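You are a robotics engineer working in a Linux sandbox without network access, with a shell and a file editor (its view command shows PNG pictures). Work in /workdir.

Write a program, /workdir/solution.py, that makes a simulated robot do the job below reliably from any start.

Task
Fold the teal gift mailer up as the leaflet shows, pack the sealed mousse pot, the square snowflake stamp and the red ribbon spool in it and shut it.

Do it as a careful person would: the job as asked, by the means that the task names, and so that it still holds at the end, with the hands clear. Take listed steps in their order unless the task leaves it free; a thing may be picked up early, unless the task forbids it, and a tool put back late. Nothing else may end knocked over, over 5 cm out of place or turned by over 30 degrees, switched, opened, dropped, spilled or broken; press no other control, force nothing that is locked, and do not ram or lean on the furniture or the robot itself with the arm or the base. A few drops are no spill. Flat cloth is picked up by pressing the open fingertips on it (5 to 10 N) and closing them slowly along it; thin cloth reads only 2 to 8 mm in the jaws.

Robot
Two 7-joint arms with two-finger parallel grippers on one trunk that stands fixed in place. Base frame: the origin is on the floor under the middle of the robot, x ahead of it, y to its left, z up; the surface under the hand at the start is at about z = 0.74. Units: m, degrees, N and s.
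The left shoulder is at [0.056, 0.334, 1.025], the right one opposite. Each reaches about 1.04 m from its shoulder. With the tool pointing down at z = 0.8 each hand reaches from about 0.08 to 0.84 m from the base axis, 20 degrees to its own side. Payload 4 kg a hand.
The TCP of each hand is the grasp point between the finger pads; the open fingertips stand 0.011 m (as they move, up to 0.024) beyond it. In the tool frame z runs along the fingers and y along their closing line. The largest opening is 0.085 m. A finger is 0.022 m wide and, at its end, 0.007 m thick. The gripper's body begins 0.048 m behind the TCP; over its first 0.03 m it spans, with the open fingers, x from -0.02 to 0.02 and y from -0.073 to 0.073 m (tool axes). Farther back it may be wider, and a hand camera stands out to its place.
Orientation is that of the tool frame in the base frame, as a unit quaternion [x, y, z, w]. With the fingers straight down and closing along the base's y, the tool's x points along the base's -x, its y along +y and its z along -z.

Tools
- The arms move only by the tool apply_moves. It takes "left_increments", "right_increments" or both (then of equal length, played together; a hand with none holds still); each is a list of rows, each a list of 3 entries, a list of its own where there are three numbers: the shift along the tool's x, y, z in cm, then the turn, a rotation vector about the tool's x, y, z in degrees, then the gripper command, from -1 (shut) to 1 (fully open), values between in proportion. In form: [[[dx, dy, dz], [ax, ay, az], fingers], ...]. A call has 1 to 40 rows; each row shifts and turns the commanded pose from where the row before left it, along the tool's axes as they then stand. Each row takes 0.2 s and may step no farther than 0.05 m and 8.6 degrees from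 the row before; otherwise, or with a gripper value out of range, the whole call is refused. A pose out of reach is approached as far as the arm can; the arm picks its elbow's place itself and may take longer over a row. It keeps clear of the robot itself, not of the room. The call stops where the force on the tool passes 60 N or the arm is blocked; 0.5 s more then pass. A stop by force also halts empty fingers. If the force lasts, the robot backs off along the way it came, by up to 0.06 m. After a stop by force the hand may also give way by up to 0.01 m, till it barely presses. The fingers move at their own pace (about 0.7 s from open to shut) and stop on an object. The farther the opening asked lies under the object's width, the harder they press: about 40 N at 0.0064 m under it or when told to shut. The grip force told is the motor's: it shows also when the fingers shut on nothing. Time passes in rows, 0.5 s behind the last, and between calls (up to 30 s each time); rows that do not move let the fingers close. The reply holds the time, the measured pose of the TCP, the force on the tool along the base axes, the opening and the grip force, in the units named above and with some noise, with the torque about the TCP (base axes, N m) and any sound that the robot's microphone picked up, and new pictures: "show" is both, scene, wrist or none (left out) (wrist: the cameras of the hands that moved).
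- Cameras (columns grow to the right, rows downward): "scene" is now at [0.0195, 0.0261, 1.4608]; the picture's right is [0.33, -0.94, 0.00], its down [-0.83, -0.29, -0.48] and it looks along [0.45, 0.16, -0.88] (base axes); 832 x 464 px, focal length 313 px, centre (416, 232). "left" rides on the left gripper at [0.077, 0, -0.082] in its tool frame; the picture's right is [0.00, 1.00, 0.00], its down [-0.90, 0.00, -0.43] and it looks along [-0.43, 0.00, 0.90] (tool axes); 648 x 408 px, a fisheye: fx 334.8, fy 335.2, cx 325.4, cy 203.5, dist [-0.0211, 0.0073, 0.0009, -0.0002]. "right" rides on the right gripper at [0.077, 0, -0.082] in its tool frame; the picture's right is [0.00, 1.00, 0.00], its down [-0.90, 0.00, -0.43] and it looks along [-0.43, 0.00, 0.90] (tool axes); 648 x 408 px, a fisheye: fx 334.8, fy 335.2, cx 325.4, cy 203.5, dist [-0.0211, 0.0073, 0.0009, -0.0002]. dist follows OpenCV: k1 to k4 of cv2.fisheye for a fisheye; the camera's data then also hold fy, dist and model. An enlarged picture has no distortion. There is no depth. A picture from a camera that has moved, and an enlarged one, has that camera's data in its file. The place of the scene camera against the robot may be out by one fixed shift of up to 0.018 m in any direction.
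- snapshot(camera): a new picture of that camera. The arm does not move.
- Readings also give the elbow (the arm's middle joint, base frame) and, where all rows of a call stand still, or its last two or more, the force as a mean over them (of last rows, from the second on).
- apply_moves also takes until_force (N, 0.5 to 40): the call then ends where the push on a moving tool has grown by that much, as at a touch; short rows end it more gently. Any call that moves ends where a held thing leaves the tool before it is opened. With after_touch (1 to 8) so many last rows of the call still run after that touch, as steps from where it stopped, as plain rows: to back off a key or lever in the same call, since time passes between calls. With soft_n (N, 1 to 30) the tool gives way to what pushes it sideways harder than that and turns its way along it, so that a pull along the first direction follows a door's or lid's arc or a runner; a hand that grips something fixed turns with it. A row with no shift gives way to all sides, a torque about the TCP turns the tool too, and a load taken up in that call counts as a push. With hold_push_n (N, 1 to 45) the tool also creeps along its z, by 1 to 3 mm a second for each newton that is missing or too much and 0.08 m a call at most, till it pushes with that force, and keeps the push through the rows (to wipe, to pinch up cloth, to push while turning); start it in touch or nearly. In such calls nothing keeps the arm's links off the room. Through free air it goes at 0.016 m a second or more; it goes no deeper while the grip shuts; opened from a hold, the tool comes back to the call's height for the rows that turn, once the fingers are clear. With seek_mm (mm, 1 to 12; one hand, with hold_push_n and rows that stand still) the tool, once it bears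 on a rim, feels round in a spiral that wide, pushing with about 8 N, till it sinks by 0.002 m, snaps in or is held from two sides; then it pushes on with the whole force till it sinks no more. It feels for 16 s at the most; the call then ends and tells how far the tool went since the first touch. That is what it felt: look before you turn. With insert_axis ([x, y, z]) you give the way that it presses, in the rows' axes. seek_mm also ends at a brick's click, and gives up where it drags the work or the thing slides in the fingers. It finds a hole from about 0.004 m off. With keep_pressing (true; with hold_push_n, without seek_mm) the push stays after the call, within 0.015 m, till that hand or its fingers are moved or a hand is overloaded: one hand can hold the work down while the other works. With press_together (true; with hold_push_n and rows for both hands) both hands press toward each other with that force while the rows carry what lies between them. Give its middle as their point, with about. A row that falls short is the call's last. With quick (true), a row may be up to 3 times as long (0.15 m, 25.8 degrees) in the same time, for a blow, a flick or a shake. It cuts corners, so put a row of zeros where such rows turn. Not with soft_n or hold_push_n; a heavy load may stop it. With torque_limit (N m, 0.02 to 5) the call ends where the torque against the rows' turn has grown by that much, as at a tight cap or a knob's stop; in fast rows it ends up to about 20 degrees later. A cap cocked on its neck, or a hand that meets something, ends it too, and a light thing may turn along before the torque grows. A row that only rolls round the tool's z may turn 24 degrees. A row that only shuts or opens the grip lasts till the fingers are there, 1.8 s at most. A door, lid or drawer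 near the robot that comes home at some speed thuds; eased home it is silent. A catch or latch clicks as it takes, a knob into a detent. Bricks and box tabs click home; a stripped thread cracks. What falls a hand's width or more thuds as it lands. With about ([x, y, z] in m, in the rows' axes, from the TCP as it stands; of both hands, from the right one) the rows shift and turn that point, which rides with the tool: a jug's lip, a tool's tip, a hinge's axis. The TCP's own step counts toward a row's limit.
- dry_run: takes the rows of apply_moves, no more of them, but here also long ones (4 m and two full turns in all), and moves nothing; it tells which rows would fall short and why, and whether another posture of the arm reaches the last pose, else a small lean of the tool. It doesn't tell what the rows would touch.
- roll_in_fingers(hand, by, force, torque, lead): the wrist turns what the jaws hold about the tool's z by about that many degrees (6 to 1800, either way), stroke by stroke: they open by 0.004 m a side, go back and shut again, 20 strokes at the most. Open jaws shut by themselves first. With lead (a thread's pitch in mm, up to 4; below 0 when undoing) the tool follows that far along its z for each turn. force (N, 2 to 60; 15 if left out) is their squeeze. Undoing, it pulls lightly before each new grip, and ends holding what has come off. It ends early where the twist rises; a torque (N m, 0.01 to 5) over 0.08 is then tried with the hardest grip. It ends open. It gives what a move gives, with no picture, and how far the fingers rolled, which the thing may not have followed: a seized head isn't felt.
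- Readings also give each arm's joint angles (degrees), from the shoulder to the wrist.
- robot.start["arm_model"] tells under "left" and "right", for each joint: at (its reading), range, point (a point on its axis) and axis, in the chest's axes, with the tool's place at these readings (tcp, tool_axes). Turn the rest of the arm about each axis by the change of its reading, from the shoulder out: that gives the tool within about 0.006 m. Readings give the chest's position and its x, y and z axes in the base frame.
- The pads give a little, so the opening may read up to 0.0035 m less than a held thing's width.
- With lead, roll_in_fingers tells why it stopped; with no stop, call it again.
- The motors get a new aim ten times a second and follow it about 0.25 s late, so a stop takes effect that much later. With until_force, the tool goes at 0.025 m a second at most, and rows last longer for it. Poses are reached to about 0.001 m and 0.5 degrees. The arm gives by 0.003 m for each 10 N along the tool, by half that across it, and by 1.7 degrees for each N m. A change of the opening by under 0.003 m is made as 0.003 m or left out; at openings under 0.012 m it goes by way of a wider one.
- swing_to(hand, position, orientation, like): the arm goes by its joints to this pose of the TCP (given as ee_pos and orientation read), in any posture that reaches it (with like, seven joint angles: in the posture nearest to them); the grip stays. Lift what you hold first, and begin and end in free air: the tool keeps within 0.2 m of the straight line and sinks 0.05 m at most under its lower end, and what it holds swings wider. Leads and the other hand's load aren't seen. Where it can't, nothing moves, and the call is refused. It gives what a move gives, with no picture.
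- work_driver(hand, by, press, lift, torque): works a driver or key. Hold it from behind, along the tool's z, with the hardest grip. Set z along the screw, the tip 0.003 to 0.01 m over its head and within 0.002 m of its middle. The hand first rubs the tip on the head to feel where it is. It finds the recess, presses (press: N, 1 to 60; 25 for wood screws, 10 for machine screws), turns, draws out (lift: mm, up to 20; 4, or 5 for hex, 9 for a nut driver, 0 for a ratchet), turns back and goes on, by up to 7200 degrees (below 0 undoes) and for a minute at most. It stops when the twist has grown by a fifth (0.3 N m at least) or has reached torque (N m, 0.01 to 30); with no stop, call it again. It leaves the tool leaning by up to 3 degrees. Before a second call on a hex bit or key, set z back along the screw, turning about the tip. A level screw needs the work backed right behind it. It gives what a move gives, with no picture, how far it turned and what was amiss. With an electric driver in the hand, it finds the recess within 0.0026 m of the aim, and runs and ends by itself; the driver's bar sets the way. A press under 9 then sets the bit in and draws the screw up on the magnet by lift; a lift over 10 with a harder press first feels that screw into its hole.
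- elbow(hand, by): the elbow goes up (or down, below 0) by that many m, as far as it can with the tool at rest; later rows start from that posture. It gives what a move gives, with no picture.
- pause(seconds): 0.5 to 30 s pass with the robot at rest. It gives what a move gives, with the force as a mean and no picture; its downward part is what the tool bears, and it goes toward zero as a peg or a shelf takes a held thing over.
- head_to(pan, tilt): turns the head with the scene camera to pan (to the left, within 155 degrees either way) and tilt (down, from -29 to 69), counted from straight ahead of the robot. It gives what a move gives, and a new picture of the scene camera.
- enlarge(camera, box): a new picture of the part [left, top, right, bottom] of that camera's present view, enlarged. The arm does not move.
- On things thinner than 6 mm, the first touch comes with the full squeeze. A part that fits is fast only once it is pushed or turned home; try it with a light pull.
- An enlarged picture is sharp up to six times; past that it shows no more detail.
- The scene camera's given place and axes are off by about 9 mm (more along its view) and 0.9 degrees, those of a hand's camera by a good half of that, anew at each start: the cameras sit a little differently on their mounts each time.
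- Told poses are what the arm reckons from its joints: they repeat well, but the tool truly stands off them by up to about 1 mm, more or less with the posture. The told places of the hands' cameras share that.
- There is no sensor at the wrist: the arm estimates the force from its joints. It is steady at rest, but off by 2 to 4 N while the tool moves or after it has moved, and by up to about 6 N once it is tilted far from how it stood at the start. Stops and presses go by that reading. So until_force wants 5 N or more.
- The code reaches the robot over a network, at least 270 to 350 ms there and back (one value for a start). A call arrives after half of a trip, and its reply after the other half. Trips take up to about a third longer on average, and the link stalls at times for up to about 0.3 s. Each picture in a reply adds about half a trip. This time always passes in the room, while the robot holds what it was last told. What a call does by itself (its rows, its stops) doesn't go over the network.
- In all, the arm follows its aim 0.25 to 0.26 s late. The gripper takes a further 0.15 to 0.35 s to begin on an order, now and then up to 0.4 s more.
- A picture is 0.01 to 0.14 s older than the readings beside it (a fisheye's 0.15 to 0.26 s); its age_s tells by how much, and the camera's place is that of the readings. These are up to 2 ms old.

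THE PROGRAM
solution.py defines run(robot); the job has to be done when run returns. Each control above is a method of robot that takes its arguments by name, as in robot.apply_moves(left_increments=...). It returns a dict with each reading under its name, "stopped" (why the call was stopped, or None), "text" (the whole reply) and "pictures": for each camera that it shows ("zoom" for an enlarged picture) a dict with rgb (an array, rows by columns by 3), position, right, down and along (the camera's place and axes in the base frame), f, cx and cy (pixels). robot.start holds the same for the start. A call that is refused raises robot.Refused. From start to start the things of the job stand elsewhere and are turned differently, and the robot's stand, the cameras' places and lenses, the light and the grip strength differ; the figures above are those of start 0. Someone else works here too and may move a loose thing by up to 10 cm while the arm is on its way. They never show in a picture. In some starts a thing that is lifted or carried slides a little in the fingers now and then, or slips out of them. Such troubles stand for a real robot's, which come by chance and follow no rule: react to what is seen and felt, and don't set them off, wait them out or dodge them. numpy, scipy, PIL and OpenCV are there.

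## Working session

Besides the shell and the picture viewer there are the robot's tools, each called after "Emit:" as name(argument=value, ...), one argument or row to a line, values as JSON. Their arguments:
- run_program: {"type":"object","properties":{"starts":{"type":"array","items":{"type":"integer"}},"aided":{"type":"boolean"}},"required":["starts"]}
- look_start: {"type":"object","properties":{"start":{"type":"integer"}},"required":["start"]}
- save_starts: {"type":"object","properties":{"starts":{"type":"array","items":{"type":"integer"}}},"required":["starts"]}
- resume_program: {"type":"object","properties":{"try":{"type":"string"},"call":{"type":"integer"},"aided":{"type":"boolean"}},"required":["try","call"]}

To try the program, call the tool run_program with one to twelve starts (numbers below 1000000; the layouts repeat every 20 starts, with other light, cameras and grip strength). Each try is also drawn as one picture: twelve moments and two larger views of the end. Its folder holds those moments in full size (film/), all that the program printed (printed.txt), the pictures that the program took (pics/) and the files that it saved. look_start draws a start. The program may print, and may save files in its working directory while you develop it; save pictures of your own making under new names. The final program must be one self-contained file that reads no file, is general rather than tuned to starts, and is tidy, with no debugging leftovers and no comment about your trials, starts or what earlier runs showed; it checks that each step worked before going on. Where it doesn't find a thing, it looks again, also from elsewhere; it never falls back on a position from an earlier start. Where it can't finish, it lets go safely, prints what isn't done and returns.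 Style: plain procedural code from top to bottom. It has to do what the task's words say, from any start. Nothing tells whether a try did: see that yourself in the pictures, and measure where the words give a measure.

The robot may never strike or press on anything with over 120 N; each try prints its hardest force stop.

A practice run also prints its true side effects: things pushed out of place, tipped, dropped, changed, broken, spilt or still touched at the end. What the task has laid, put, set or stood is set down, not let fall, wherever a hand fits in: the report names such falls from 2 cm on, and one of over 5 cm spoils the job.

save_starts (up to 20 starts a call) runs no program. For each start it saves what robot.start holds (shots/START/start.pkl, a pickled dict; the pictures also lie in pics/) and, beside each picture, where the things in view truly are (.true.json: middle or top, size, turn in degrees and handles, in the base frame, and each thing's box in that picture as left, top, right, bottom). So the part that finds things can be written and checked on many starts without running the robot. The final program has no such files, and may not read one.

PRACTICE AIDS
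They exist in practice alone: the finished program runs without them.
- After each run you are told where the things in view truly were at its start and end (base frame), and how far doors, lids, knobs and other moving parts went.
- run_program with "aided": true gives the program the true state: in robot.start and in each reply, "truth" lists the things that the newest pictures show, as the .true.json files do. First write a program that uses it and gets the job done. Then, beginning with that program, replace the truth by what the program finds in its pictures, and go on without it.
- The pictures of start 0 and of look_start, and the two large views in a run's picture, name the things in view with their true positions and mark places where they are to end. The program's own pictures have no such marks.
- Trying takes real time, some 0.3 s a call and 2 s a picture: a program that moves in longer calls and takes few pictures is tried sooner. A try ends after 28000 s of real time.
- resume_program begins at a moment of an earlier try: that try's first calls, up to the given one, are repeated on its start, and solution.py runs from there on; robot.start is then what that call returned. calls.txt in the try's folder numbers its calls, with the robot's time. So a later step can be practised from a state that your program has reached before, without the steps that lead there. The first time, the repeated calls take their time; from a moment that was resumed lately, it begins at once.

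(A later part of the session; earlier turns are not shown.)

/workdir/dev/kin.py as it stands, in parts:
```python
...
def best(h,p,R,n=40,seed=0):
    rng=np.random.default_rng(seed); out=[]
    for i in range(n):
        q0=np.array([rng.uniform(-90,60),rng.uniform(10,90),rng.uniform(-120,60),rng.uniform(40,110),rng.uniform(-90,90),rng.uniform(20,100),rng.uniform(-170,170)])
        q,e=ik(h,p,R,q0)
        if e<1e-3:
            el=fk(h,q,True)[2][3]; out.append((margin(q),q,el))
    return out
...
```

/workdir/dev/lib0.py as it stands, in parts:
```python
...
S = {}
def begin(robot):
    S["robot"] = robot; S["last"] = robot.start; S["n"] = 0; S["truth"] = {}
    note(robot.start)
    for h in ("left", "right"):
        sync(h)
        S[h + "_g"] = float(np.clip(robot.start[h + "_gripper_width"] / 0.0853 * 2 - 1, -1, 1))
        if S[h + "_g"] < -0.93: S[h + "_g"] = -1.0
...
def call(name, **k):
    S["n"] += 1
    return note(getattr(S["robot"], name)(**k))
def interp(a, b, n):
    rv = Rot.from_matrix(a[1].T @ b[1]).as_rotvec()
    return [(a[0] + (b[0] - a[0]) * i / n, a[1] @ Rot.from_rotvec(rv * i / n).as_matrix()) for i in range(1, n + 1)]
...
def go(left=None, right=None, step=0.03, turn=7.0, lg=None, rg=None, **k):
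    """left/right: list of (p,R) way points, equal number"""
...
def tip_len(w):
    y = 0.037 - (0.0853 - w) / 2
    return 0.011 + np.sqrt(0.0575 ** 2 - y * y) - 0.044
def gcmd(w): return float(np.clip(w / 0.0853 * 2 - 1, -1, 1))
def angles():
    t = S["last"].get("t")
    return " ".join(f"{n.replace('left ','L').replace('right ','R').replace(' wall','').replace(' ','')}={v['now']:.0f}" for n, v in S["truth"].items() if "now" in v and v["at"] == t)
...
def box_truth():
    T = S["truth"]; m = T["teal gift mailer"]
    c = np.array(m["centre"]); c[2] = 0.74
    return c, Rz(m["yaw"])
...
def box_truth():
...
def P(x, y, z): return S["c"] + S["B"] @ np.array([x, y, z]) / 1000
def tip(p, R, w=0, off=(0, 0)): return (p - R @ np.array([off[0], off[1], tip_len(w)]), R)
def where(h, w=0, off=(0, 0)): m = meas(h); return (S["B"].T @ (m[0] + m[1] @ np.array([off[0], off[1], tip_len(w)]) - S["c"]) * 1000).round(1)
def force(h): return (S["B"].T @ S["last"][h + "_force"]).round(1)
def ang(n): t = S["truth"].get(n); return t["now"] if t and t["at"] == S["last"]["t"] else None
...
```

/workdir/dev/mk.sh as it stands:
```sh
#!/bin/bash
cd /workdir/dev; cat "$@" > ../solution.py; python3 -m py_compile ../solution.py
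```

Emit:
run_program(
  starts=[1],
  aided=true,
)

```text
start 1: the program ran to its end; ended at 39 s after 25 calls; force stops 0; side effects: none; picture: runs/016_start1/film.png
truly, at the start (base frame, m): teal gift mailer middle [0.477, 0.113, 0.741], turned -18.0 degrees; sealed mousse pot middle [0.419, -0.167, 0.752], turned -86.0 degrees; teal gift mailer inside top [0.478, 0.117, 0.743], turned -18.0 degrees; square snowflake stamp middle [0.518, -0.159, 0.752], turned -117.0 degrees; red ribbon spool middle [0.594, -0.163, 0.751], turned -84.0 degrees; teal gift mailer right front ear middle [0.56, -0.002, 0.741], turned to -0.0 degrees (shut 90.0, open 0.0); teal gift mailer left outer wall middle [0.36, 0.15, 0.741], turned to -0.0 degrees (shut 90.0, open 0.0); teal gift mailer front wall middle [0.451, 0.032, 0.741], turned to 0.0 degrees (shut 90.0, open 0.0); teal gift mailer back wall middle [0.503, 0.194, 0.741], turned to -0.0 degrees (shut 90.0, open 0.0); teal gift mailer left front ear middle [0.342, 0.068, 0.741], turned to -0.0 degrees (shut 90.0, open 0.0); teal gift mailer left back ear middle [0.393, 0.228, 0.741], turned to 0.0 degrees (shut 90.0, open 0.0); teal gift mailer left wall top middle [0.329, 0.16, 0.741], turned to -0.0 degrees (shut 90.0, open 0.0); teal gift mailer left inner wall middle [0.299, 0.17, 0.741], turned to -0.0 degrees (shut 90.0, open 0.0); teal gift mailer right outer wall middle [0.593, 0.075, 0.741], turned to -0.0 degrees (shut 90.0, open 0.0); teal gift mailer right back ear middle [0.612, 0.158, 0.741], turned to 0.0 degrees (shut 90.0, open 0.0); teal gift mailer lid middle [0.528, 0.274, 0.741], turned to -0.0 degrees (shut 90.0, open 0.0)
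truly, at the end (base frame, m): teal gift mailer middle [0.492, 0.2, 0.742], turned -59.0 degrees; sealed mousse pot middle [0.419, -0.167, 0.752], turned -86.0 degrees; teal gift mailer inside top [0.495, 0.202, 0.743], turned -59.0 degrees; square snowflake stamp middle [0.518, -0.159, 0.752], turned -117.0 degrees; red ribbon spool middle [0.594, -0.163, 0.751], turned -84.0 degrees; teal gift mailer left outer wall middle [0.428, 0.305, 0.742], turned to -0.0 degrees (shut 90.0, open 0.0); teal gift mailer left wall top middle [0.411, 0.332, 0.742], turned to -0.0 degrees (shut 90.0, open 0.0); teal gift mailer left inner wall middle [0.395, 0.36, 0.741], turned to 0.0 degrees (shut 90.0, open 0.0); teal gift mailer left back ear middle [0.504, 0.342, 0.742], turned to 0.0 degrees (shut 90.0, open 0.0); teal gift mailer left front ear middle [0.36, 0.255, 0.742], turned to 0.0 degrees (shut 90.0, open 0.0); teal gift mailer back wall middle [0.565, 0.244, 0.742], turned to -0.0 degrees (shut 90.0, open 0.0); teal gift mailer front wall middle [0.419, 0.156, 0.742], turned to 0.0 degrees (shut 90.0, open 0.0); teal gift mailer left lid wing middle [0.584, 0.376, 0.742], turned to 0.0 degrees (shut 90.0, open 0.0); teal gift mailer lid middle [0.637, 0.288, 0.742], turned to 0.0 degrees (shut 90.0, open 0.0); teal gift mailer right outer wall middle [0.555, 0.095, 0.742], turned to 0.0 degrees (shut 90.0, open 0.0); teal gift mailer right back ear middle [0.623, 0.145, 0.742], turned to 0.0 degrees (shut 90.0, open 0.0)
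truly, parts that move: teal gift mailer right front ear turns from 90 (shut) to 0 (open) degrees: -0 at the start, -0 to -0 on the way, 0 at the end; teal gift mailer left outer wall turns from 90 (shut) to 0 (open) degrees: -0 at the start, -0 to -0 on the way, -0 at the end; teal gift mailer front wall turns from 90 (shut) to 0 (open) degrees: 0 at the start, 0 to 0 on the way, 0 at the end; teal gift mailer back wall turns from 90 (shut) to 0 (open) degrees: -0 at the start, -0 to -0 on the way, -0 at the end; teal gift mailer left front ear turns from 90 (shut) to 0 (open) degrees: -0 at the start, -0 to -0 on the way, 0 at the end; teal gift mailer left back ear turns from 90 (shut) to 0 (open) degrees: 0 at the start, 0 to 0 on the way, 0 at the end; teal gift mailer left wall top turns from 90 (shut) to 0 (open) degrees: -0 at the start, -0 to 0.1 on the way, -0 at the end; teal gift mailer left inner wall turns from 90 (shut) to 0 (open) degrees: -0 at the start, -0 to -0 on the way, 0 at the end
[3] t=5.8 outer: l p=[0.3611 0.1502 0.7536] err=[ 0.6 -0.1  3.6] F=[-1.   1.5 10.2] w=0.0857
[4] t=8.3 moved: l p=[0.3879 0.2437 0.7529] err=[ 0.6 -2.2  2.9] F=[-1.4 -3.1  8.5] w=0.0864
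outer err [ 5.  -3.8  0. ] 3.862811433982557 Louter=0 front=0 back=-0 Lfrontear=0 Lbackear=0 Lwalltop=-0 Linner=0 Router=0 Rbackear=0 lid=0 Llidwing=0
[9] t=15.1 base: l p=[0.4821 0.159  0.7536] err=[0.5 0.  3.6] F=[-1.3  1.2  8.9] w=0.0857
[10] t=17.6 moved: l p=[0.4838 0.1773 0.7532] err=[ 2.2 -1.7  3.2] F=[ 0.8 -3.   8.6] w=0.086
base err [ -1.6 -10.    0. ] 16.82087793084854 Rfrontear=0 Louter=0 front=0 back=-0 Lfrontear=0 Lbackear=0 Lwalltop=-0 Router=0 Rbackear=0 lid=0 Rwalltop=0
[15] t=24.7 inner: l p=[0.3451 0.2932 0.7524] err=[ 2.1 -0.1  2.4] F=[ 1.  -0.4  6.1] w=0.0857
[16] t=27.2 moved: l p=[0.3796 0.3242 0.7511] err=[-0.3 -0.4  1.1] F=[-1.4 -1.3  5.6] w=0.0864
inner err [ 8.8 12.4  0. ] 7.9164841658541505 Louter=-0 front=0 back=-0 Lfrontear=0 Lbackear=0 Lwalltop=0 Linner=0 Router=0 lid=0 Llidwing=0 tuckflap=-0
[21] t=33.4 outer: l p=[0.4102 0.274  0.7536] err=[0.9 0.1 1.6] F=[ 0.  -0.6  5.1] w=0.0853
[22] t=35.8 moved: l p=[0.431  0.3085 0.7535] err=[0.8 0.1 1.5] F=[-0.9 -2.6  5.5] w=0.0857
outer err [ 2.8 -1.4  0. ] 2.408271936244475 Louter=-0 front=0 back=-0 Lfrontear=0 Lbackear=0 Lwalltop=-0 Linner=0 Router=0 Rbackear=0 lid=0 Llidwing=0
```

```bash
cd /workdir/dev; cat > geo.py <<'EOF'
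"""offline clearance checker; everything in mm, box frame"""
import numpy as np, cv2
from scipy.spatial.transform import Rotation as Rot
from scipy.spatial import cKDTree
from scipy.ndimage import distance_transform_edt, map_coordinates
def Rz(d): return Rot.from_euler("z", d, degrees=True).as_matrix()
def Rx(d): return Rot.from_euler("x", d, degrees=True).as_matrix()
def Ry(d): return Rot.from_euler("y", d, degrees=True).as_matrix()
DOWN = np.diag([-1.0, 1.0, -1.0])
def mir(p, sx=1, sy=1): return [(x * sx, y * sy) for x, y in p]
def sym(p): return p + mir(p[::-1], -1)
EAR = [(90, 59.6), (139, 59.6), (142.5, 63.6), (142.5, 96), (118.5, 110), (90, 111.5)]
WING = [(82, 117), (88, 118), (100, 125), (112, 136), (121, 149), (128, 163), (132, 180), (132, 199), (82, 217)]
PAN = {"base": (None, None, None, sym([(93.2, -56.5), (93.2, 56.5)])),
       "front": ("base", (0, -56.5), (0, -1), sym([(91, -56.5), (91, -115.2), (10.5, -115.2), (7.4, -107.8), (0.1, -104.7)])),
       "back": ("base", (0, 56.5), (0, 1), sym([(91, 56.5), (91, 114.6)])),
       "lid": ("back", (0, 114.6), (0, 1), sym([(82.2, 114.6), (82.2, 224)])),
       "tuck": ("lid", (0, 224), (0, 1), sym([(77, 224), (77, 252.4), (75.3, 260.8), (70.6, 268), (63.4, 272.7), (55, 274.4)]))}
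for s, n in ((1, "R"), (-1, "L")):
    PAN[n + "fear"] = ("front", (90 * s, 0), (s, 0), mir(EAR, s, -1))
    PAN[n + "bear"] = ("back", (90 * s, 0), (s, 0), mir(EAR, s, 1))
    PAN[n + "outer"] = ("base", (93.2 * s, 0), (s, 0), mir([(93.2, -57.6), (151.2, -57.6), (151.2, 57.6), (93.2, 57.6)], s))
    PAN[n + "top"] = (n + "outer", (151.2 * s, 0), (s, 0), mir([(151.2, -53.4), (158, -53.4), (158, 53.4), (151.2, 53.4)], s))
    PAN[n + "inner"] = (n + "top", (158 * s, 0), (s, 0), mir([(158, -53.4), (214.2, -50.6), (214.2, -40), (217.4, -39), (217.4, -20), (214.2, -19), (214.2, 19), (217.4, 20), (217.4, 39), (214.2, 40), (214.2, 50.6), (158, 53.4)], s))
    PAN[n + "wing"] = ("lid", (82 * s, 0), (s, 0), mir(WING, s))
def frames(ang):
    F = {}
    for n, (par, h, d, _) in PAN.items():
        if par is None: F[n] = (np.eye(3), np.zeros(3)); continue
        a = ang.get(n, ang.get(n[1:], ang.get(n[2:], 0)))
        h = np.r_[h, 1.25]; R = Rot.from_rotvec(np.cross(np.r_[d, 0], [0, 0, 1]) * np.radians(a)).as_matrix()
        F[n] = (F[par][0] @ R, F[par][0] @ (h - R @ h) + F[par][1])
    return F
def pt(ang, n, x, y, z=1.25): R, t = frames(ang)[n]; return R @ [x, y, z] + t
SDF = {}
for n, v in PAN.items():
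    im = np.zeros((1400, 1400), np.uint8); cv2.fillPoly(im, [np.round((np.array(v[3]) + 350) * 2).astype(np.int32)], 1)
    SDF[n] = (distance_transform_edt(1 - im) / 2).astype(np.float32)
def boxpts(x0, x1, y0, y1, z0, z1, d=3):
    g = [np.linspace(a, b, int(np.ceil(abs(b - a) / d)) + 1) for a, b in ((x0, x1), (y0, y1), (z0, z1))]
    X = np.stack(np.meshgrid(*g, indexing="ij"), -1); m = np.ones(X.shape[:3], bool); m[1:-1, 1:-1, 1:-1] = False
    return X[m]
def link(a, b, r, hx):
    a, b = np.array(a), np.array(b); L = np.linalg.norm(b - a); u = (b - a) / L; v = np.array([-u[1], u[0]])
    q = boxpts(-hx, hx, -r, r, 0, L); out = [np.c_[q[:, 0], a + q[:, 1:2] * v + q[:, 2:3] * u]]
    for c in (a, b):
        for t in np.arange(0, 6.28, 0.5): out.append(np.array([[x, c[0] + r * np.cos(t), c[1] + r * np.sin(t)] for x in np.linspace(-hx, hx, 9)]))
    return np.vstack(out)
_G = {}
def gripper(w):
    """points by part, origin at the middle of the finger tips, tool axes"""
    w = round(w)
    if w in _G: return _G[w]
    ly = 37 - (85.3 - w) / 2; L = np.array([ly, np.sqrt(57.5 ** 2 - ly * ly)]); A = np.array([13.2, 60.9]); K = A + L; tipz = K[1] + 44.5
    t = np.arctan2(37, 44) - np.arctan2(L[0], L[1]); D = np.array([30.6, 54.9])
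    C = D + np.array([[np.cos(t), -np.sin(t)], [np.sin(t), np.cos(t)]]) @ [31.5, -3.76]; Fo = K + [18, -6.5]
    pad = np.vstack([boxpts(-11, 11, w / 2, w / 2 + 6.5, tipz - 37.5, tipz, 1.5)])
    fol = np.vstack([boxpts(-11, 11, w / 2 + 6.5, w / 2 + 13, tipz - 38, tipz - 7, 2), link(K, Fo, 6, 14), link(K + [0, 10], Fo, 4, 13)])
    kn = np.vstack([link(A, K, 6, 19.5), link(Fo, C, 6, 8), link(D, C, 6, 12)])
    th = np.linspace(0, 6.28, 70); cyl = np.array([[38 * np.cos(a), 38 * np.sin(a), z] for a in th for z in np.arange(-10, 42, 3)] + [[46 * np.cos(a), 46 * np.sin(a), z] for a in th for z in np.arange(-200, -10, 5)])
    body = np.vstack([cyl, boxpts(-22, 22, -42, 42, 35, 62), boxpts(-20, 20, -20, 20, 60, 73), boxpts(-56, -34, -17, 17, 12.5, 54.5)])
    cam = np.vstack([boxpts(62, 92, -20, 20, 27.5, 62.5), boxpts(38, 80, -45, 45, -37.5, 2.5), boxpts(36, 70, -15, 15, 0, 30)])
    two = lambda p: np.vstack([p, p * [1, -1, 1]])
    _G[w] = {k: v - [0, 0, tipz] for k, v in dict(padP=pad, padM=pad * [1, -1, 1], fol=two(fol), knuckle=two(kn), body=body, cam=cam).items()}
    return _G[w]
def clear(ang, p, R, w, lim=8, skip=()):
    F = frames(ang); out = {}
    for part, q in gripper(w).items():
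        X = q @ R.T + p
        if X[:, 2].min() < lim and not part.startswith("pad"): out[part + "/table"] = X[:, 2].min()
        for n, (Rp, t) in F.items():
            if n in skip: continue
            Y = (X - t) @ Rp; dz = np.abs(Y[:, 2] - 1.25) - 1.25; m = dz < lim
            if not m.any(): continue
            d2 = map_coordinates(SDF[n], [(Y[m, 1] + 350) * 2, (Y[m, 0] + 350) * 2], order=1, mode="nearest")
            d = np.where(d2 > 0, np.hypot(d2, np.maximum(dz[m], 0)), dz[m]).min()
            if d < lim: out[part + "/" + n] = d
    return {k: round(float(v), 1) for k, v in out.items()}
def between(a, b):
    A = np.vstack(list(gripper(a[2]).values())) @ a[1].T + a[0]; B = np.vstack(list(gripper(b[2]).values())) @ b[1].T + b[0]
    return round(float(cKDTree(A[::2]).query(B[::2])[0].min()), 1)
def draw(ang, hands, views=((0, 0), (90, 0), (0, 90), (30, 30)), sc=1.1, size=460):
    F = frames(ang); ims = []
    for az, el in views:
        V = Rx(el - 90) @ Rz(-az); im = np.full((size, size, 3), 255, np.uint8)
        pr = lambda X: np.round(np.c_[size / 2 + sc * (X @ V.T)[:, 0], size * 0.8 - sc * (X @ V.T)[:, 1] - (size * 0.2 if el > 60 else 0)]).astype(np.int32)
        for (p, R, w), col in zip(hands, ((200, 120, 120), (120, 120, 220))):
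            for u, v in pr(np.vstack(list(gripper(w).values())) @ R.T + p):
                if 0 <= u < size and 0 <= v < size: im[v, u] = col
        for n, v in PAN.items():
            X = np.c_[v[3], np.full(len(v[3]), 1.25)] @ F[n][0].T + F[n][1]; cv2.polylines(im, [pr(X)], True, (0, 110, 0), 1, cv2.LINE_AA)
        ims.append(im)
    return np.hstack(ims)
if __name__ == "__main__":
    a = dict(front=84, back=140)
    h = (np.array([-130, -25, 2.5]), Ry(-40) @ DOWN, 0); h2 = (np.array([30, 20, 40]), Rx(-30) @ Rz(-90) @ DOWN, 0)
    print(clear(a, *h), clear(a, *h2), between(h, h2)); cv2.imwrite("/tmp/g.png", draw(a, [h, h2]))
EOF
python3 geo.py
```

```text
{'padP/Louter': -1.2, 'padP/Ltop': 5.1, 'padM/Louter': -1.2, 'padM/Ltop': 5.1, 'fol/table': 0.8, 'fol/Louter': -0.8, 'fol/Ltop': 5.1} {'padP/back': 4.1, 'padP/lid': 3.1, 'padM/back': 4.1, 'padM/lid': 3.1} 139.6
```

View /tmp/g.png

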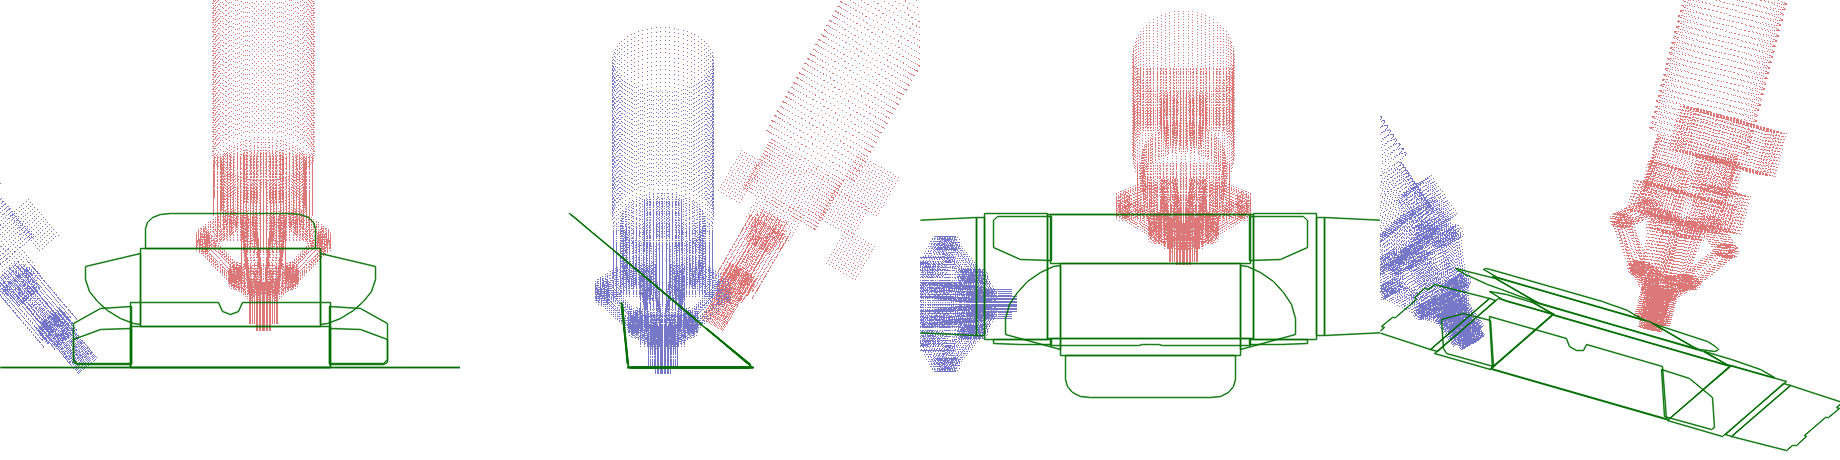

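```bash
cd /workdir/dev; cat > t1.py <<'EOF'
from kin import *
from geo import Rx,Ry,Rz,DOWN
np.set_printoptions(precision=2,suppress=True)
B=Rz(-90); YA=Rz(90)@DOWN
for x in (0.74,0.77,0.80,0.83):
  for y in (0.05,0.2,0.35):
    R=B@Rx(2)@YA
    o=best('left',np.array([x,y,0.764]),R,n=8)
    print(x,y,len(o),max(o,key=lambda a:a[0])[1] if o else None)
EOF
python3 t1.py
```

```text
0.74 0.05 2 [ 21.74  79.09  -6.86  16.96   7.58  82.23 156.15]
0.74 0.2 6 [ -5.79  88.93 -96.44  42.18  95.25  93.5  143.81]
0.74 0.35 8 [  17.56   74.6    63.     50.2   -61.5    78.64 -153.43]
0.77 0.05 0 None
0.77 0.2 2 [  0.    88.21 -95.58  27.12  95.07  92.36 152.98]
0.77 0.35 6 [  12.79   77.72   63.16   36.91  -61.83   82.67 -160.14]
0.8 0.05 0 None
0.8 0.2 0 None
0.8 0.35 5 [   4.18   82.6    63.23   13.89  -62.61   89.04 -171.8 ]
0.83 0.05 0 None
0.83 0.2 0 None
0.83 0.35 0 None
```

```bash
cd /workdir/dev; cat > lib1.py <<'EOF'
YA = Rz(90) @ DOWN
def YB(s): return DOWN if s > 0 else Rz(180) @ DOWN
HAND = {1: "right", -1: "left"}
TIP = np.array([[x, y * k, -s] for x in (-11, 11) for k in (-1, 1) for y, s in ((4, 0), (6.5, 2.5), (13, 7))], float)
def sind(a): return np.sin(np.radians(a))
def cosd(a): return np.cos(np.radians(a))
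def T(p, R, w=0): return tip(P(*p), S["B"] @ R, w)
def touch(X, n, R):
    n = np.array(n, float)
    return np.array(X, float) + n * (-(TIP @ R.T) @ n).max()
def mv(way, **k):
    """way: {side: [(p,R[,w]),...]} in the box frame"""
    g = {("lg" if s < 0 else "rg"): gcmd(v) for s, v in k.pop("w", {}).items()}
    for i in range(3):
        r = go(**{HAND[s]: [T(*q) for q in v] for s, v in way.items()}, **g, **k)
        if not (r["stopped"] and "left the tool" in r["stopped"]): break
    return r
def st(tag, *ss):
    print(f"[{S['n']}] t={S['last']['t']:.0f} {tag}", *[f"{HAND[s][0]}:{where(HAND[s], S['last'][HAND[s]+'_gripper_width'])} F{force(HAND[s])}" for s in ss], "|", " ".join(a for a in angles().split() if not a.endswith(("=0", "=-0"))))
def boxst():
    c0, B0 = S["c"].copy(), S["B"].copy(); c, B = box_truth()
    print("   box moved", (B0.T @ (c - c0) * 1000).round(1)[:2], round(np.degrees(np.arctan2((B0.T @ B)[1, 0], (B0.T @ B)[0, 0])), 1), "tilt", S["truth"]["teal gift mailer"]["tilt"], "elb", S["last"]["right_elbow"], S["last"]["left_elbow"])
def on_card(x, y, R, z=2.5): return (touch((x, y, z), (0, 0, 1), R), R)
def up(q, d): return (q[0] + [0, 0, d],) + tuple(q[1:])
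def add(q, d): return (q[0] + np.array(d, float),) + tuple(q[1:])
def sink(q, d): return (q[0] + [0, 0, -d],) + tuple(q[1:])
def here(s):
    p, R = S[HAND[s]]; w = max(0, (S[HAND[s] + "_g"] + 1) / 2 * W)
    return (S["B"].T @ (p + R[:, 2] * tip_len(w) - S["c"]) * 1000, S["B"].T @ R, w)
EOF
cat > sB.py <<'EOF'
def stage_B():
    box_truth()
    hold = on_card(-10, 12, Ry(35) @ YA)
    R0 = Rx(-2) @ YA
    def pusher(a, over):
        x = np.interp(a, (40, 90), (-22, -60)); R = Ry(-np.interp(a, (40, 90), (0, 25))) @ Rx(np.interp(a, (0, 90, 140), (-2, 8, 0))) @ YA
        if a <= 60:
            r = 58.7 - over
            z = 1.25 + r * sind(a) - np.interp(a, (0, 40, 60), (2.25, 1, 8))
            return (np.array([x, -56.5 - r * cosd(a) - 11, z]), R)
        n = np.array([0, -sind(a), -cosd(a)])
        return (touch(np.array([x, -56.5 - 45 * cosd(a), 1.25 + 45 * sind(a)]) + n * (1.25 - over), n, R), R)
    start = (np.array([-22, -133, -1.0]), R0)
    mv({1: [up(hold, 80), up(hold, 12)], -1: [up(start, 80), up(start, 12)]}, w={1: 0, -1: 0}, step=0.04, turn=8)
    mv({1: [sink(hold, 14)], -1: [start]}, step=0.004); st("hold", 1, -1)
    mv({1: [add(hold, (0, -8, -14))], -1: [pusher(0, 14)]}, step=0.003); st("in", 1, -1)
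    A = (4, 8, 12, 16, 20, 25, 30, 40)
    mv({1: [add(hold, (0, -8 * (1 - a / 50), -14)) for a in A], -1: [pusher(a, 14 * (1 - a / 60)) for a in A]}, step=0.003); st("40", 1, -1)
    for A in ((50, 60, 70, 80, 90), (100, 110, 120, 130, 140)):
        mv({-1: [pusher(a, 3) for a in A]}, step=0.008); st(A[-1], 1, -1)
    call("pause", seconds=5); st("dwell", -1)
    mv({-1: [pusher(a, 0) for a in (125, 110, 95, 80, 65)]}, step=0.012); st("let go", -1)
    mv({-1: [add(pusher(65, 0), (-20, -15, 90))], 1: [up(hold, 15)]}); boxst()
def run(robot):
    begin(robot)
    stage_B()
    call("snapshot", camera="scene")
EOF
./mk.sh lib0.py lib1.py sB.py
```

```text
(no output)
```

Emit:
run_program(
  starts=[7],
  aided=true,
)

```text
start 7: the program ran to its end; ended at 28 s after 10 calls; force stops 0; side effects: none; picture: runs/017_start7/film.png
truly, at the start (base frame, m): teal gift mailer middle [0.424, 0.186, 0.741], turned -78.0 degrees; sealed mousse pot middle [0.374, -0.161, 0.752], turned -96.0 degrees; teal gift mailer inside top [0.428, 0.187, 0.743], turned -78.0 degrees; square snowflake stamp middle [0.442, -0.169, 0.752], turned -80.0 degrees; red ribbon spool middle [0.557, -0.13, 0.751], turned -77.0 degrees; teal gift mailer left lid wing middle [0.569, 0.323, 0.741], turned to 0.0 degrees (shut 90.0, open 0.0); teal gift mailer left back ear middle [0.482, 0.316, 0.741], turned to 0.0 degrees (shut 90.0, open 0.0); teal gift mailer lid middle [0.59, 0.222, 0.741], turned to -0.0 degrees (shut 90.0, open 0.0); teal gift mailer back wall middle [0.508, 0.204, 0.741], turned to -0.0 degrees (shut 90.0, open 0.0); teal gift mailer left outer wall middle [0.398, 0.306, 0.741], turned to -0.0 degrees (shut 90.0, open 0.0); teal gift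 mailer tuck flap middle [0.668, 0.239, 0.741], turned to -0.0 degrees (shut 90.0, open 0.0); teal gift mailer left wall top middle [0.391, 0.337, 0.741], turned to 0.0 degrees (shut 90.0, open 0.0); teal gift mailer left inner wall middle [0.385, 0.368, 0.741], turned to 0.0 degrees (shut 90.0, open 0.0); teal gift mailer right lid wing middle [0.612, 0.121, 0.741], turned to 0.0 degrees (shut 90.0, open 0.0); teal gift mailer right back ear middle [0.531, 0.092, 0.741], turned to 0.0 degrees (shut 90.0, open 0.0); teal gift mailer left front ear middle [0.318, 0.28, 0.741], turned to -0.0 degrees (shut 90.0, open 0.0)
truly, at the end (base frame, m): teal gift mailer middle [0.43, 0.188, 0.742], turned -79.0 degrees; sealed mousse pot middle [0.374, -0.161, 0.752], turned -96.0 degrees; teal gift mailer inside top [0.434, 0.188, 0.743], turned -79.0 degrees; square snowflake stamp middle [0.442, -0.169, 0.752], turned -80.0 degrees; red ribbon spool middle [0.557, -0.13, 0.751], turned -77.0 degrees; teal gift mailer back wall middle [0.514, 0.204, 0.742], turned to -0.0 degrees (shut 90.0, open 0.0); teal gift mailer front wall middle [0.346, 0.171, 0.742], turned to 0.6 degrees (shut 90.0, open 0.0); teal gift mailer right outer wall middle [0.454, 0.067, 0.742], turned to 0.0 degrees (shut 90.0, open 0.0); teal gift mailer left outer wall middle [0.406, 0.308, 0.742], turned to 0.0 degrees (shut 90.0, open 0.0); teal gift mailer right back ear middle [0.535, 0.091, 0.742], turned to 0.0 degrees (shut 90.0, open 0.0); teal gift mailer left back ear middle [0.49, 0.317, 0.742], turned to 0.0 degrees (shut 90.0, open 0.0); teal gift mailer right front ear middle [0.37, 0.059, 0.742], turned to 0.0 degrees (shut 90.0, open 0.0); teal gift mailer left front ear middle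 [0.325, 0.284, 0.742], turned to 0.0 degrees (shut 90.0, open 0.0); teal gift mailer right wall top middle [0.46, 0.036, 0.742], turned to -0.0 degrees (shut 90.0, open 0.0); teal gift mailer left wall top middle [0.4, 0.34, 0.742], turned to -0.0 degrees (shut 90.0, open 0.0); teal gift mailer lid middle [0.596, 0.221, 0.742], turned to -0.0 degrees (shut 90.0, open 0.0)
truly, parts that move: teal gift mailer left lid wing turns from 90 (shut) to 0 (open) degrees: 0 at the start, 0 to 0 on the way, 0 at the end; teal gift mailer left back ear turns from 90 (shut) to 0 (open) degrees: 0 at the start, 0 to 0 on the way, 0 at the end; teal gift mailer lid turns from 90 (shut) to 0 (open) degrees: -0 at the start, -0 to -0 on the way, -0 at the end; teal gift mailer back wall turns from 90 (shut) to 0 (open) degrees: -0 at the start, -0 to -0 on the way, -0 at the end; teal gift mailer left outer wall turns from 90 (shut) to 0 (open) degrees: -0 at the start, -0 to -0 on the way, 0 at the end; teal gift mailer tuck flap turns from 90 (shut) to 0 (open) degrees: -0 at the start, -0 to -0 on the way, -0 at the end; teal gift mailer left wall top turns from 90 (shut) to 0 (open) degrees: 0 at the start, 0 to 0 on the way, -0 at the end; teal gift mailer left inner wall turns from 90 (shut) to 0 (open) degrees: 0 at the start, 0 to 0 on the way, -0 at the end
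[2] t=6 hold r:[-10.3  13.    3.9] F[ 6.3 -4.9 21.2] l:[ -21.9 -132.9   -0.1] F[-2.6  0.3  5.4] | 
[3] t=8 in r:[-10.   14.    3.9] F[ 2.7  5.8 17.7] l:[ -22.8 -119.3    0.1] F[ -1.6 -13.4   5.2] | 
[4] t=12 40 r:[-9.9 13.7  3.8] F[ 5.4 -2.5 20.1] l:[ -21.8 -108.5   35. ] F[-1.2 -1.3 -1.5] | front=1
[5] t=14 90 r:[-9.9 13.7  3.8] F[ 5.2 -2.4 20.2] l:[-45.4 -80.4  40.5] F[-0.6 -0.2 -2. ] | front=1
[6] t=17 140 r:[-10.   13.7   3.8] F[ 5.1 -2.1 20.1] l:[-46.3 -41.6  28.5] F[-1.1 -1.3 -1. ] | front=1
[7] t=23 dwell l:[-46.3 -41.8  28.6] F[-1.2 -1.4 -0.9] | front=1
[8] t=26 let go l:[ -28.3 -104.6   27.5] F[-2.9  0.7  0.8] | front=1
   box moved [-0.5  6.4] -1.0 tilt 0 elb [0.43, -0.248, 1.2068] [0.1462, 0.356, 1.436]
```

```bash
cd /workdir/runs/017_start7; cut -c1-400 calls.txt; ls . film
```

```text
1 3.3 s apply_moves
2 5.5 s apply_moves
3 7.7 s apply_moves
4 12.1 s apply_moves
5 14.4 s apply_moves
6 17.2 s apply_moves
7 23.0 s pause
8 25.8 s apply_moves
9 27.4 s apply_moves
10 27.7 s snapshot
.:
calls.txt
film
film.png
pics
printed.txt
solution.py

film:
00_0s.png
01_5s.png
02_5s.png
03_12s.png
04_12s.png
05_17s.png
06_17s.png
07_23s.png
08_23s.png
09_28s.png
10_28s.png
11_28s.png
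```

View /workdir/runs/017_start7/film.png

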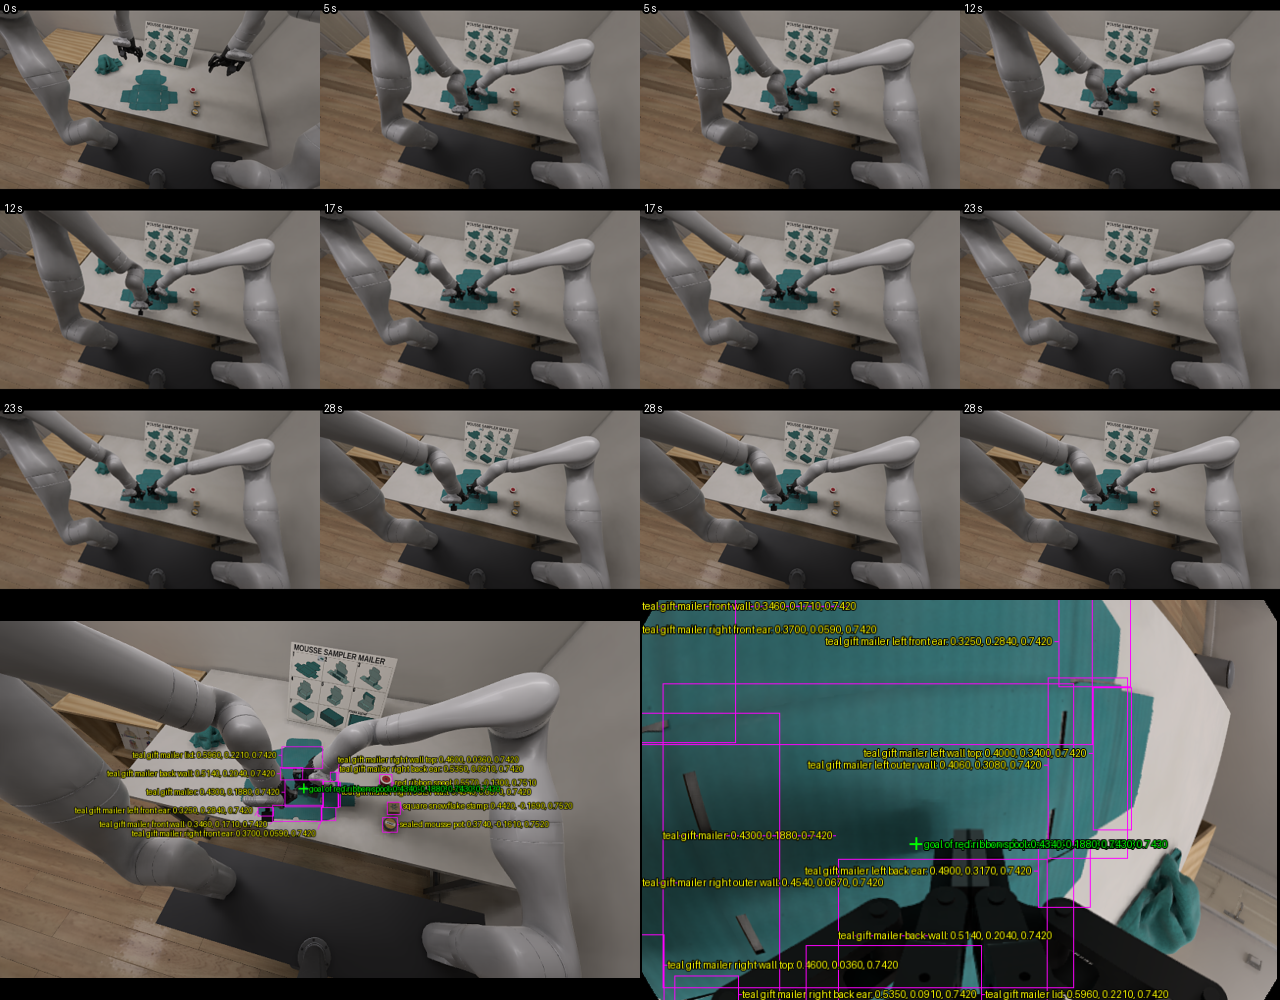

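```bash
cd /workdir/dev; cat > e7.py <<'EOF'
def run(robot):
    begin(robot); box_truth()
    def pusher(a, over):
        x = np.interp(a, (40, 90), (-22, -60)); R = Ry(-np.interp(a, (40, 90), (0, 25))) @ Rx(np.interp(a, (0, 90, 140), (-2, 8, 0))) @ YA
        if a <= 60:
            r = 58.7 - over
            z = 1.25 + r * sind(a) - np.interp(a, (0, 40, 60), (2.25, 1, 8))
            return (np.array([x, -56.5 - r * cosd(a) - 11, z]), R)
        n = np.array([0, -sind(a), -cosd(a)])
        return (touch(np.array([x, -56.5 - 45 * cosd(a), 1.25 + 45 * sind(a)]) + n * (1.25 - over), n, R), R)
    r = mv({-1: [pusher(a, 3) for a in (50, 60, 70, 80, 90)]}, step=0.008); st(90, 1, -1); print(pusher(90, 3)[0]); print(r["text"])
    print({k: v for k, v in r.items() if k not in ("text", "truth", "pictures")}.keys())
EOF
./mk.sh lib0.py lib1.py e7.py
```

```text
(no output)
```

Emit:
resume_program(
  try="runs/017_start7",
  call=4,
  aided=true,
)

```text
start 7: the program ran to its end; ended at 17 s after 1 calls; force stops 0; side effects: sampler is still touched; picture: runs/018_start7/film.png
truly, at the start (base frame, m): teal gift mailer middle [0.424, 0.186, 0.741], turned -78.0 degrees; sealed mousse pot middle [0.374, -0.161, 0.752], turned -96.0 degrees; teal gift mailer inside top [0.428, 0.187, 0.743], turned -78.0 degrees; square snowflake stamp middle [0.442, -0.169, 0.752], turned -80.0 degrees; red ribbon spool middle [0.557, -0.13, 0.751], turned -77.0 degrees; teal gift mailer left lid wing middle [0.569, 0.323, 0.741], turned to 0.0 degrees (shut 90.0, open 0.0); teal gift mailer left back ear middle [0.482, 0.316, 0.741], turned to 0.0 degrees (shut 90.0, open 0.0); teal gift mailer lid middle [0.59, 0.222, 0.741], turned to -0.0 degrees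 (shut 90.0, open 0.0); teal gift mailer back wall middle [0.508, 0.204, 0.741], turned to -0.0 degrees (shut 90.0, open 0.0); teal gift mailer left outer wall middle [0.398, 0.306, 0.741], turned to -0.0 degrees (shut 90.0, open 0.0); teal gift mailer tuck flap middle [0.668, 0.239, 0.741], turned to -0.0 degrees (shut 90.0, open 0.0); teal gift mailer left wall top middle [0.391, 0.337, 0.741], turned to 0.0 degrees (shut 90.0, open 0.0); teal gift mailer left inner wall middle [0.385, 0.368, 0.741], turned to 0.0 degrees (shut 90.0, open 0.0); teal gift mailer right lid wing middle [0.612, 0.121, 0.741], turned to 0.0 degrees (shut 90.0, open 0.0); teal gift mailer right back ear middle [0.531, 0.092, 0.741], turned to 0.0 degrees (shut 90.0, open 0.0); teal gift mailer left front ear middle [0.318, 0.28, 0.741], turned to -0.0 degrees (shut 90.0, open 0.0)
truly, at the end (base frame, m): teal gift mailer middle [0.431, 0.188, 0.741], turned -79.0 degrees; sealed mousse pot middle [0.374, -0.161, 0.752], turned -96.0 degrees; teal gift mailer inside top [0.434, 0.189, 0.743], turned -79.0 degrees; square snowflake stamp middle [0.442, -0.169, 0.752], turned -80.0 degrees; red ribbon spool middle [0.557, -0.13, 0.751], turned -77.0 degrees; teal gift mailer back wall middle [0.515, 0.205, 0.742], turned to 0.0 degrees (shut 90.0, open 0.0); teal gift mailer left front ear middle [0.326, 0.284, 0.742], turned to 0.0 degrees (shut 90.0, open 0.0); teal gift mailer front wall middle [0.347, 0.171, 0.742], turned to 0.6 degrees (shut 90.0, open 0.0); teal gift mailer left outer wall middle [0.407, 0.308, 0.742], turned to 0.0 degrees (shut 90.0, open 0.0); teal gift mailer right outer wall middle [0.454, 0.068, 0.742], turned to 0.0 degrees (shut 90.0, open 0.0); teal gift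 mailer left wall top middle [0.4, 0.34, 0.742], turned to -0.0 degrees (shut 90.0, open 0.0); teal gift mailer right back ear middle [0.535, 0.092, 0.742], turned to 0.0 degrees (shut 90.0, open 0.0); teal gift mailer left back ear middle [0.491, 0.317, 0.742], turned to 0.0 degrees (shut 90.0, open 0.0); teal gift mailer right front ear middle [0.37, 0.059, 0.742], turned to 0.0 degrees (shut 90.0, open 0.0); teal gift mailer left inner wall middle [0.394, 0.371, 0.742], turned to -0.0 degrees (shut 90.0, open 0.0); teal gift mailer right wall top middle [0.461, 0.036, 0.742], turned to -0.0 degrees (shut 90.0, open 0.0)
truly, parts that move: teal gift mailer left lid wing turns from 90 (shut) to 0 (open) degrees: 0 at the start, 0 to 0 on the way, 0 at the end; teal gift mailer left back ear turns from 90 (shut) to 0 (open) degrees: 0 at the start, 0 to 0 on the way, 0 at the end; teal gift mailer lid turns from 90 (shut) to 0 (open) degrees: -0 at the start, -0 to -0 on the way, -0 at the end; teal gift mailer back wall turns from 90 (shut) to 0 (open) degrees: -0 at the start, -0 to -0 on the way, 0 at the end; teal gift mailer left outer wall turns from 90 (shut) to 0 (open) degrees: -0 at the start, -0 to -0 on the way, 0 at the end; teal gift mailer tuck flap turns from 90 (shut) to 0 (open) degrees: -0 at the start, -0 to -0 on the way, -0 at the end; teal gift mailer left wall top turns from 90 (shut) to 0 (open) degrees: 0 at the start, 0 to 0 on the way, -0 at the end; teal gift mailer left inner wall turns from 90 (shut) to 0 (open) degrees: 0 at the start, 0 to 0 on the way, -0 at the end
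[1] t=17 90 r:[-9.6  6.7  3.8] F[ 5.4 -2.1 20.3] l:[-59.9 -64.   46.5] F[-1.1 -1.6 -2.5] | front=1
[-60.     -65.6429  46.25  ]
t: 16.7
left_ee_pos: [0.3509, 0.2433, 0.8083]
left_orientation: [-0.111, 0.968, -0.208, 0.087]
left_force: [-1.8, 0.8, -2.5]
left_wrist_torque: [-0.21, -0.29, -0.03]
left_gripper_width: 0.0
left_grip_force: 23.8
left_joint angles: [-56.4, 68.0, -86.0, 144.9, 94.7, 47.0, 73.1]
left_elbow: [0.265, 0.659, 1.188]
right_ee_pos: [0.438, 0.1848, 0.7636]
right_orientation: [-0.101, 0.948, 0.302, -0.027]
right_force: [-1.0, -5.7, 20.3]
right_wrist_torque: [0.02, -0.11, -0.02]
right_gripper_width: 0.0
right_grip_force: 21.2
right_joint angles: [13.5, 67.0, -48.9, 86.6, 28.7, 23.7, 135.1]
right_elbow: [0.4359, -0.247, 1.1941]
left joints allow a turn about the tool's z of: [0.0, 0.0]
chest position: [-0.0003, -0.0002, 1.0248]
chest axes: [[1.0, 0.0001, 0.0003], [-0.0001, 1.0, 0.0002], [-0.0003, -0.0002, 1.0]]
head pan, tilt: [14.5, 61.9]
dict_keys(['stopped', 't', 'left_ee_pos', 'left_orientation', 'left_force', 'left_wrist_torque', 'left_gripper_width', 'left_grip_force', 'left_joint angles', 'left_elbow', 'right_ee_pos', 'right_orientation', 'right_force', 'right_wrist_torque', 'right_gripper_width', 'right_grip_force', 'right_joint angles', 'right_elbow', "left joints allow a turn about the tool's z of", 'chest position', 'chest axes', 'head pan, tilt'])
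```

```bash
cd /workdir/runs; head -20 013_start7/printed.txt | cut -c1-200; echo; head -40 012_start7/printed.txt | cut -c1-200
```

```text
[3] t=8.2 hold: l p=[0.4261 0.1762 0.7568] err=[ 0.4  0.1 12.8] F=[-5.4  3.7 30.5] w=0.0856
narrow 14
 in [  29.3 -114.9   -0.3] [  3.7 -18.8   5.6] -0.0
 a 4 [  29.3 -114.4    1.4] [  1.6 -15.9   0.5] 1.7
 a 8 [  29.7 -114.3    4.3] [  1.8 -15.9   0.3] 4.6
 a 12 [  29.7 -113.8    8. ] [  1.6 -16.5   0.5] 8.1
 a 16 [  29.6 -112.9   10.9] [  1.8 -15.8   0.6] 11.0
 a 20 [  29.6 -112.2   14.4] [  1.8 -14.9   0.4] 14.7
 a 25 [  29.8 -110.9   19.4] [  1.5 -14.9   1.7] 19.7
 a 30 [  29.8 -109.    23.8] [  1.6 -14.7   3.2] 24.4
 a 40 [  29.6 -104.7   32. ] [  1.8 -15.7   7.1] 33.7
let go 11.4
11.4
[(20, [-11.7, 1.9], 14.8), (40, [-13.1, 3.5], 29.6), (60, [-16.0, 11.3], 47.6), (70, [-12.4, 14.8], 59.2)] let go 16.0 wait 3 15.5 wait 20 15.5 
[(30, [-10.1, 3.1], 22.5), (50, [-12.6, 7.8], 39.7), (70, [-12.7, 15.6], 58.8), (90, [-6.1, 18.6], 81.4)] let go 15.7 wait 3 15.6 wait 20 15.5 
[(50, [-11.3, 8.8], 41.0), (70, [-9.6, 15.7], 61.6), (90, [-6.1, 20.0], 81.4), (110, [0.8, 17.7], 103.9)] let go 50.2 wait 3 50.2 wait 20 50.2 
[(70, [-1.5, -0.9], 64.4), (90, [-3.8, 0.8], 82.7), (110, [-3.8, 1.8], 101.6), (130, [-2.8, 4.5], 122.5)] let go 61.6 wait 3 61.6 wait 20 61.6 

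[3] t=8.0 hold: l p=[0.4262 0.176  0.7568] err=[ 0.5 -0.1 10.8] F=[-4.7  3.3 26.1] w=0.0856
narrow 8
 in [  29.9 -112.9   -0.5] [-0.5 -7.1  2. ] -0.0
 a 2 [  29.9 -112.8    1.1] [ 0.3 -6.8 -0.7] 1.5
 a 4 [  29.8 -112.5    2.5] [ 0.3 -6.5 -1.1] 2.9
 a 6 [  29.8 -112.5    4.7] [ 0.7 -6.4 -1.5] 4.9
 a 9 [  29.7 -112.     7.1] [ 0.2 -5.8 -1.7] 7.3
 a 12 [  29.9 -105.5   12.3] [0.8 1.6 1.5] -0.0
narrow 12
 in [  28.6 -109.8   -0.4] [ 1.2 -9.2  2.8] -0.0
 a 2 [  28.7 -109.7    1.4] [ 0.5 -7.9 -0.3] 1.6
 a 4 [  28.9 -109.8    2.9] [ 0.6 -8.  -0.8] 3.1
 a 6 [  28.9 -109.5    4.9] [ 0.3 -7.8 -1.8] 5.2
 a 9 [  28.7 -109.1    7. ] [ 0.1 -6.3 -1.6] 7.5
 a 12 [  28.8 -108.7    9.4] [ 0.  -6.  -2.4] 9.6
 a 20 [  30.  -102.1   18.8] [0.3 1.4 0.6] 0.0
inner 10
 in [  29.6 -108.1    0.5] [ 0.2 -6.4  1.3] -0.0
 a 2 [  29.7 -108.3    2.1] [-0.8 -4.6 -1.1] 1.4
 a 4 [  29.9 -108.4    3.3] [-1.1 -4.1 -1.8] 2.7
 a 6 [  30.  -108.1    5.1] [-1.  -4.  -2.6] 4.5
 a 9 [  29.9 -107.7    7.2] [-1.1 -4.1 -3.2] 6.6
 a 12 [  29.7 -104.4   11.1] [-1.7 -0.9 -2.9] 0.0
```

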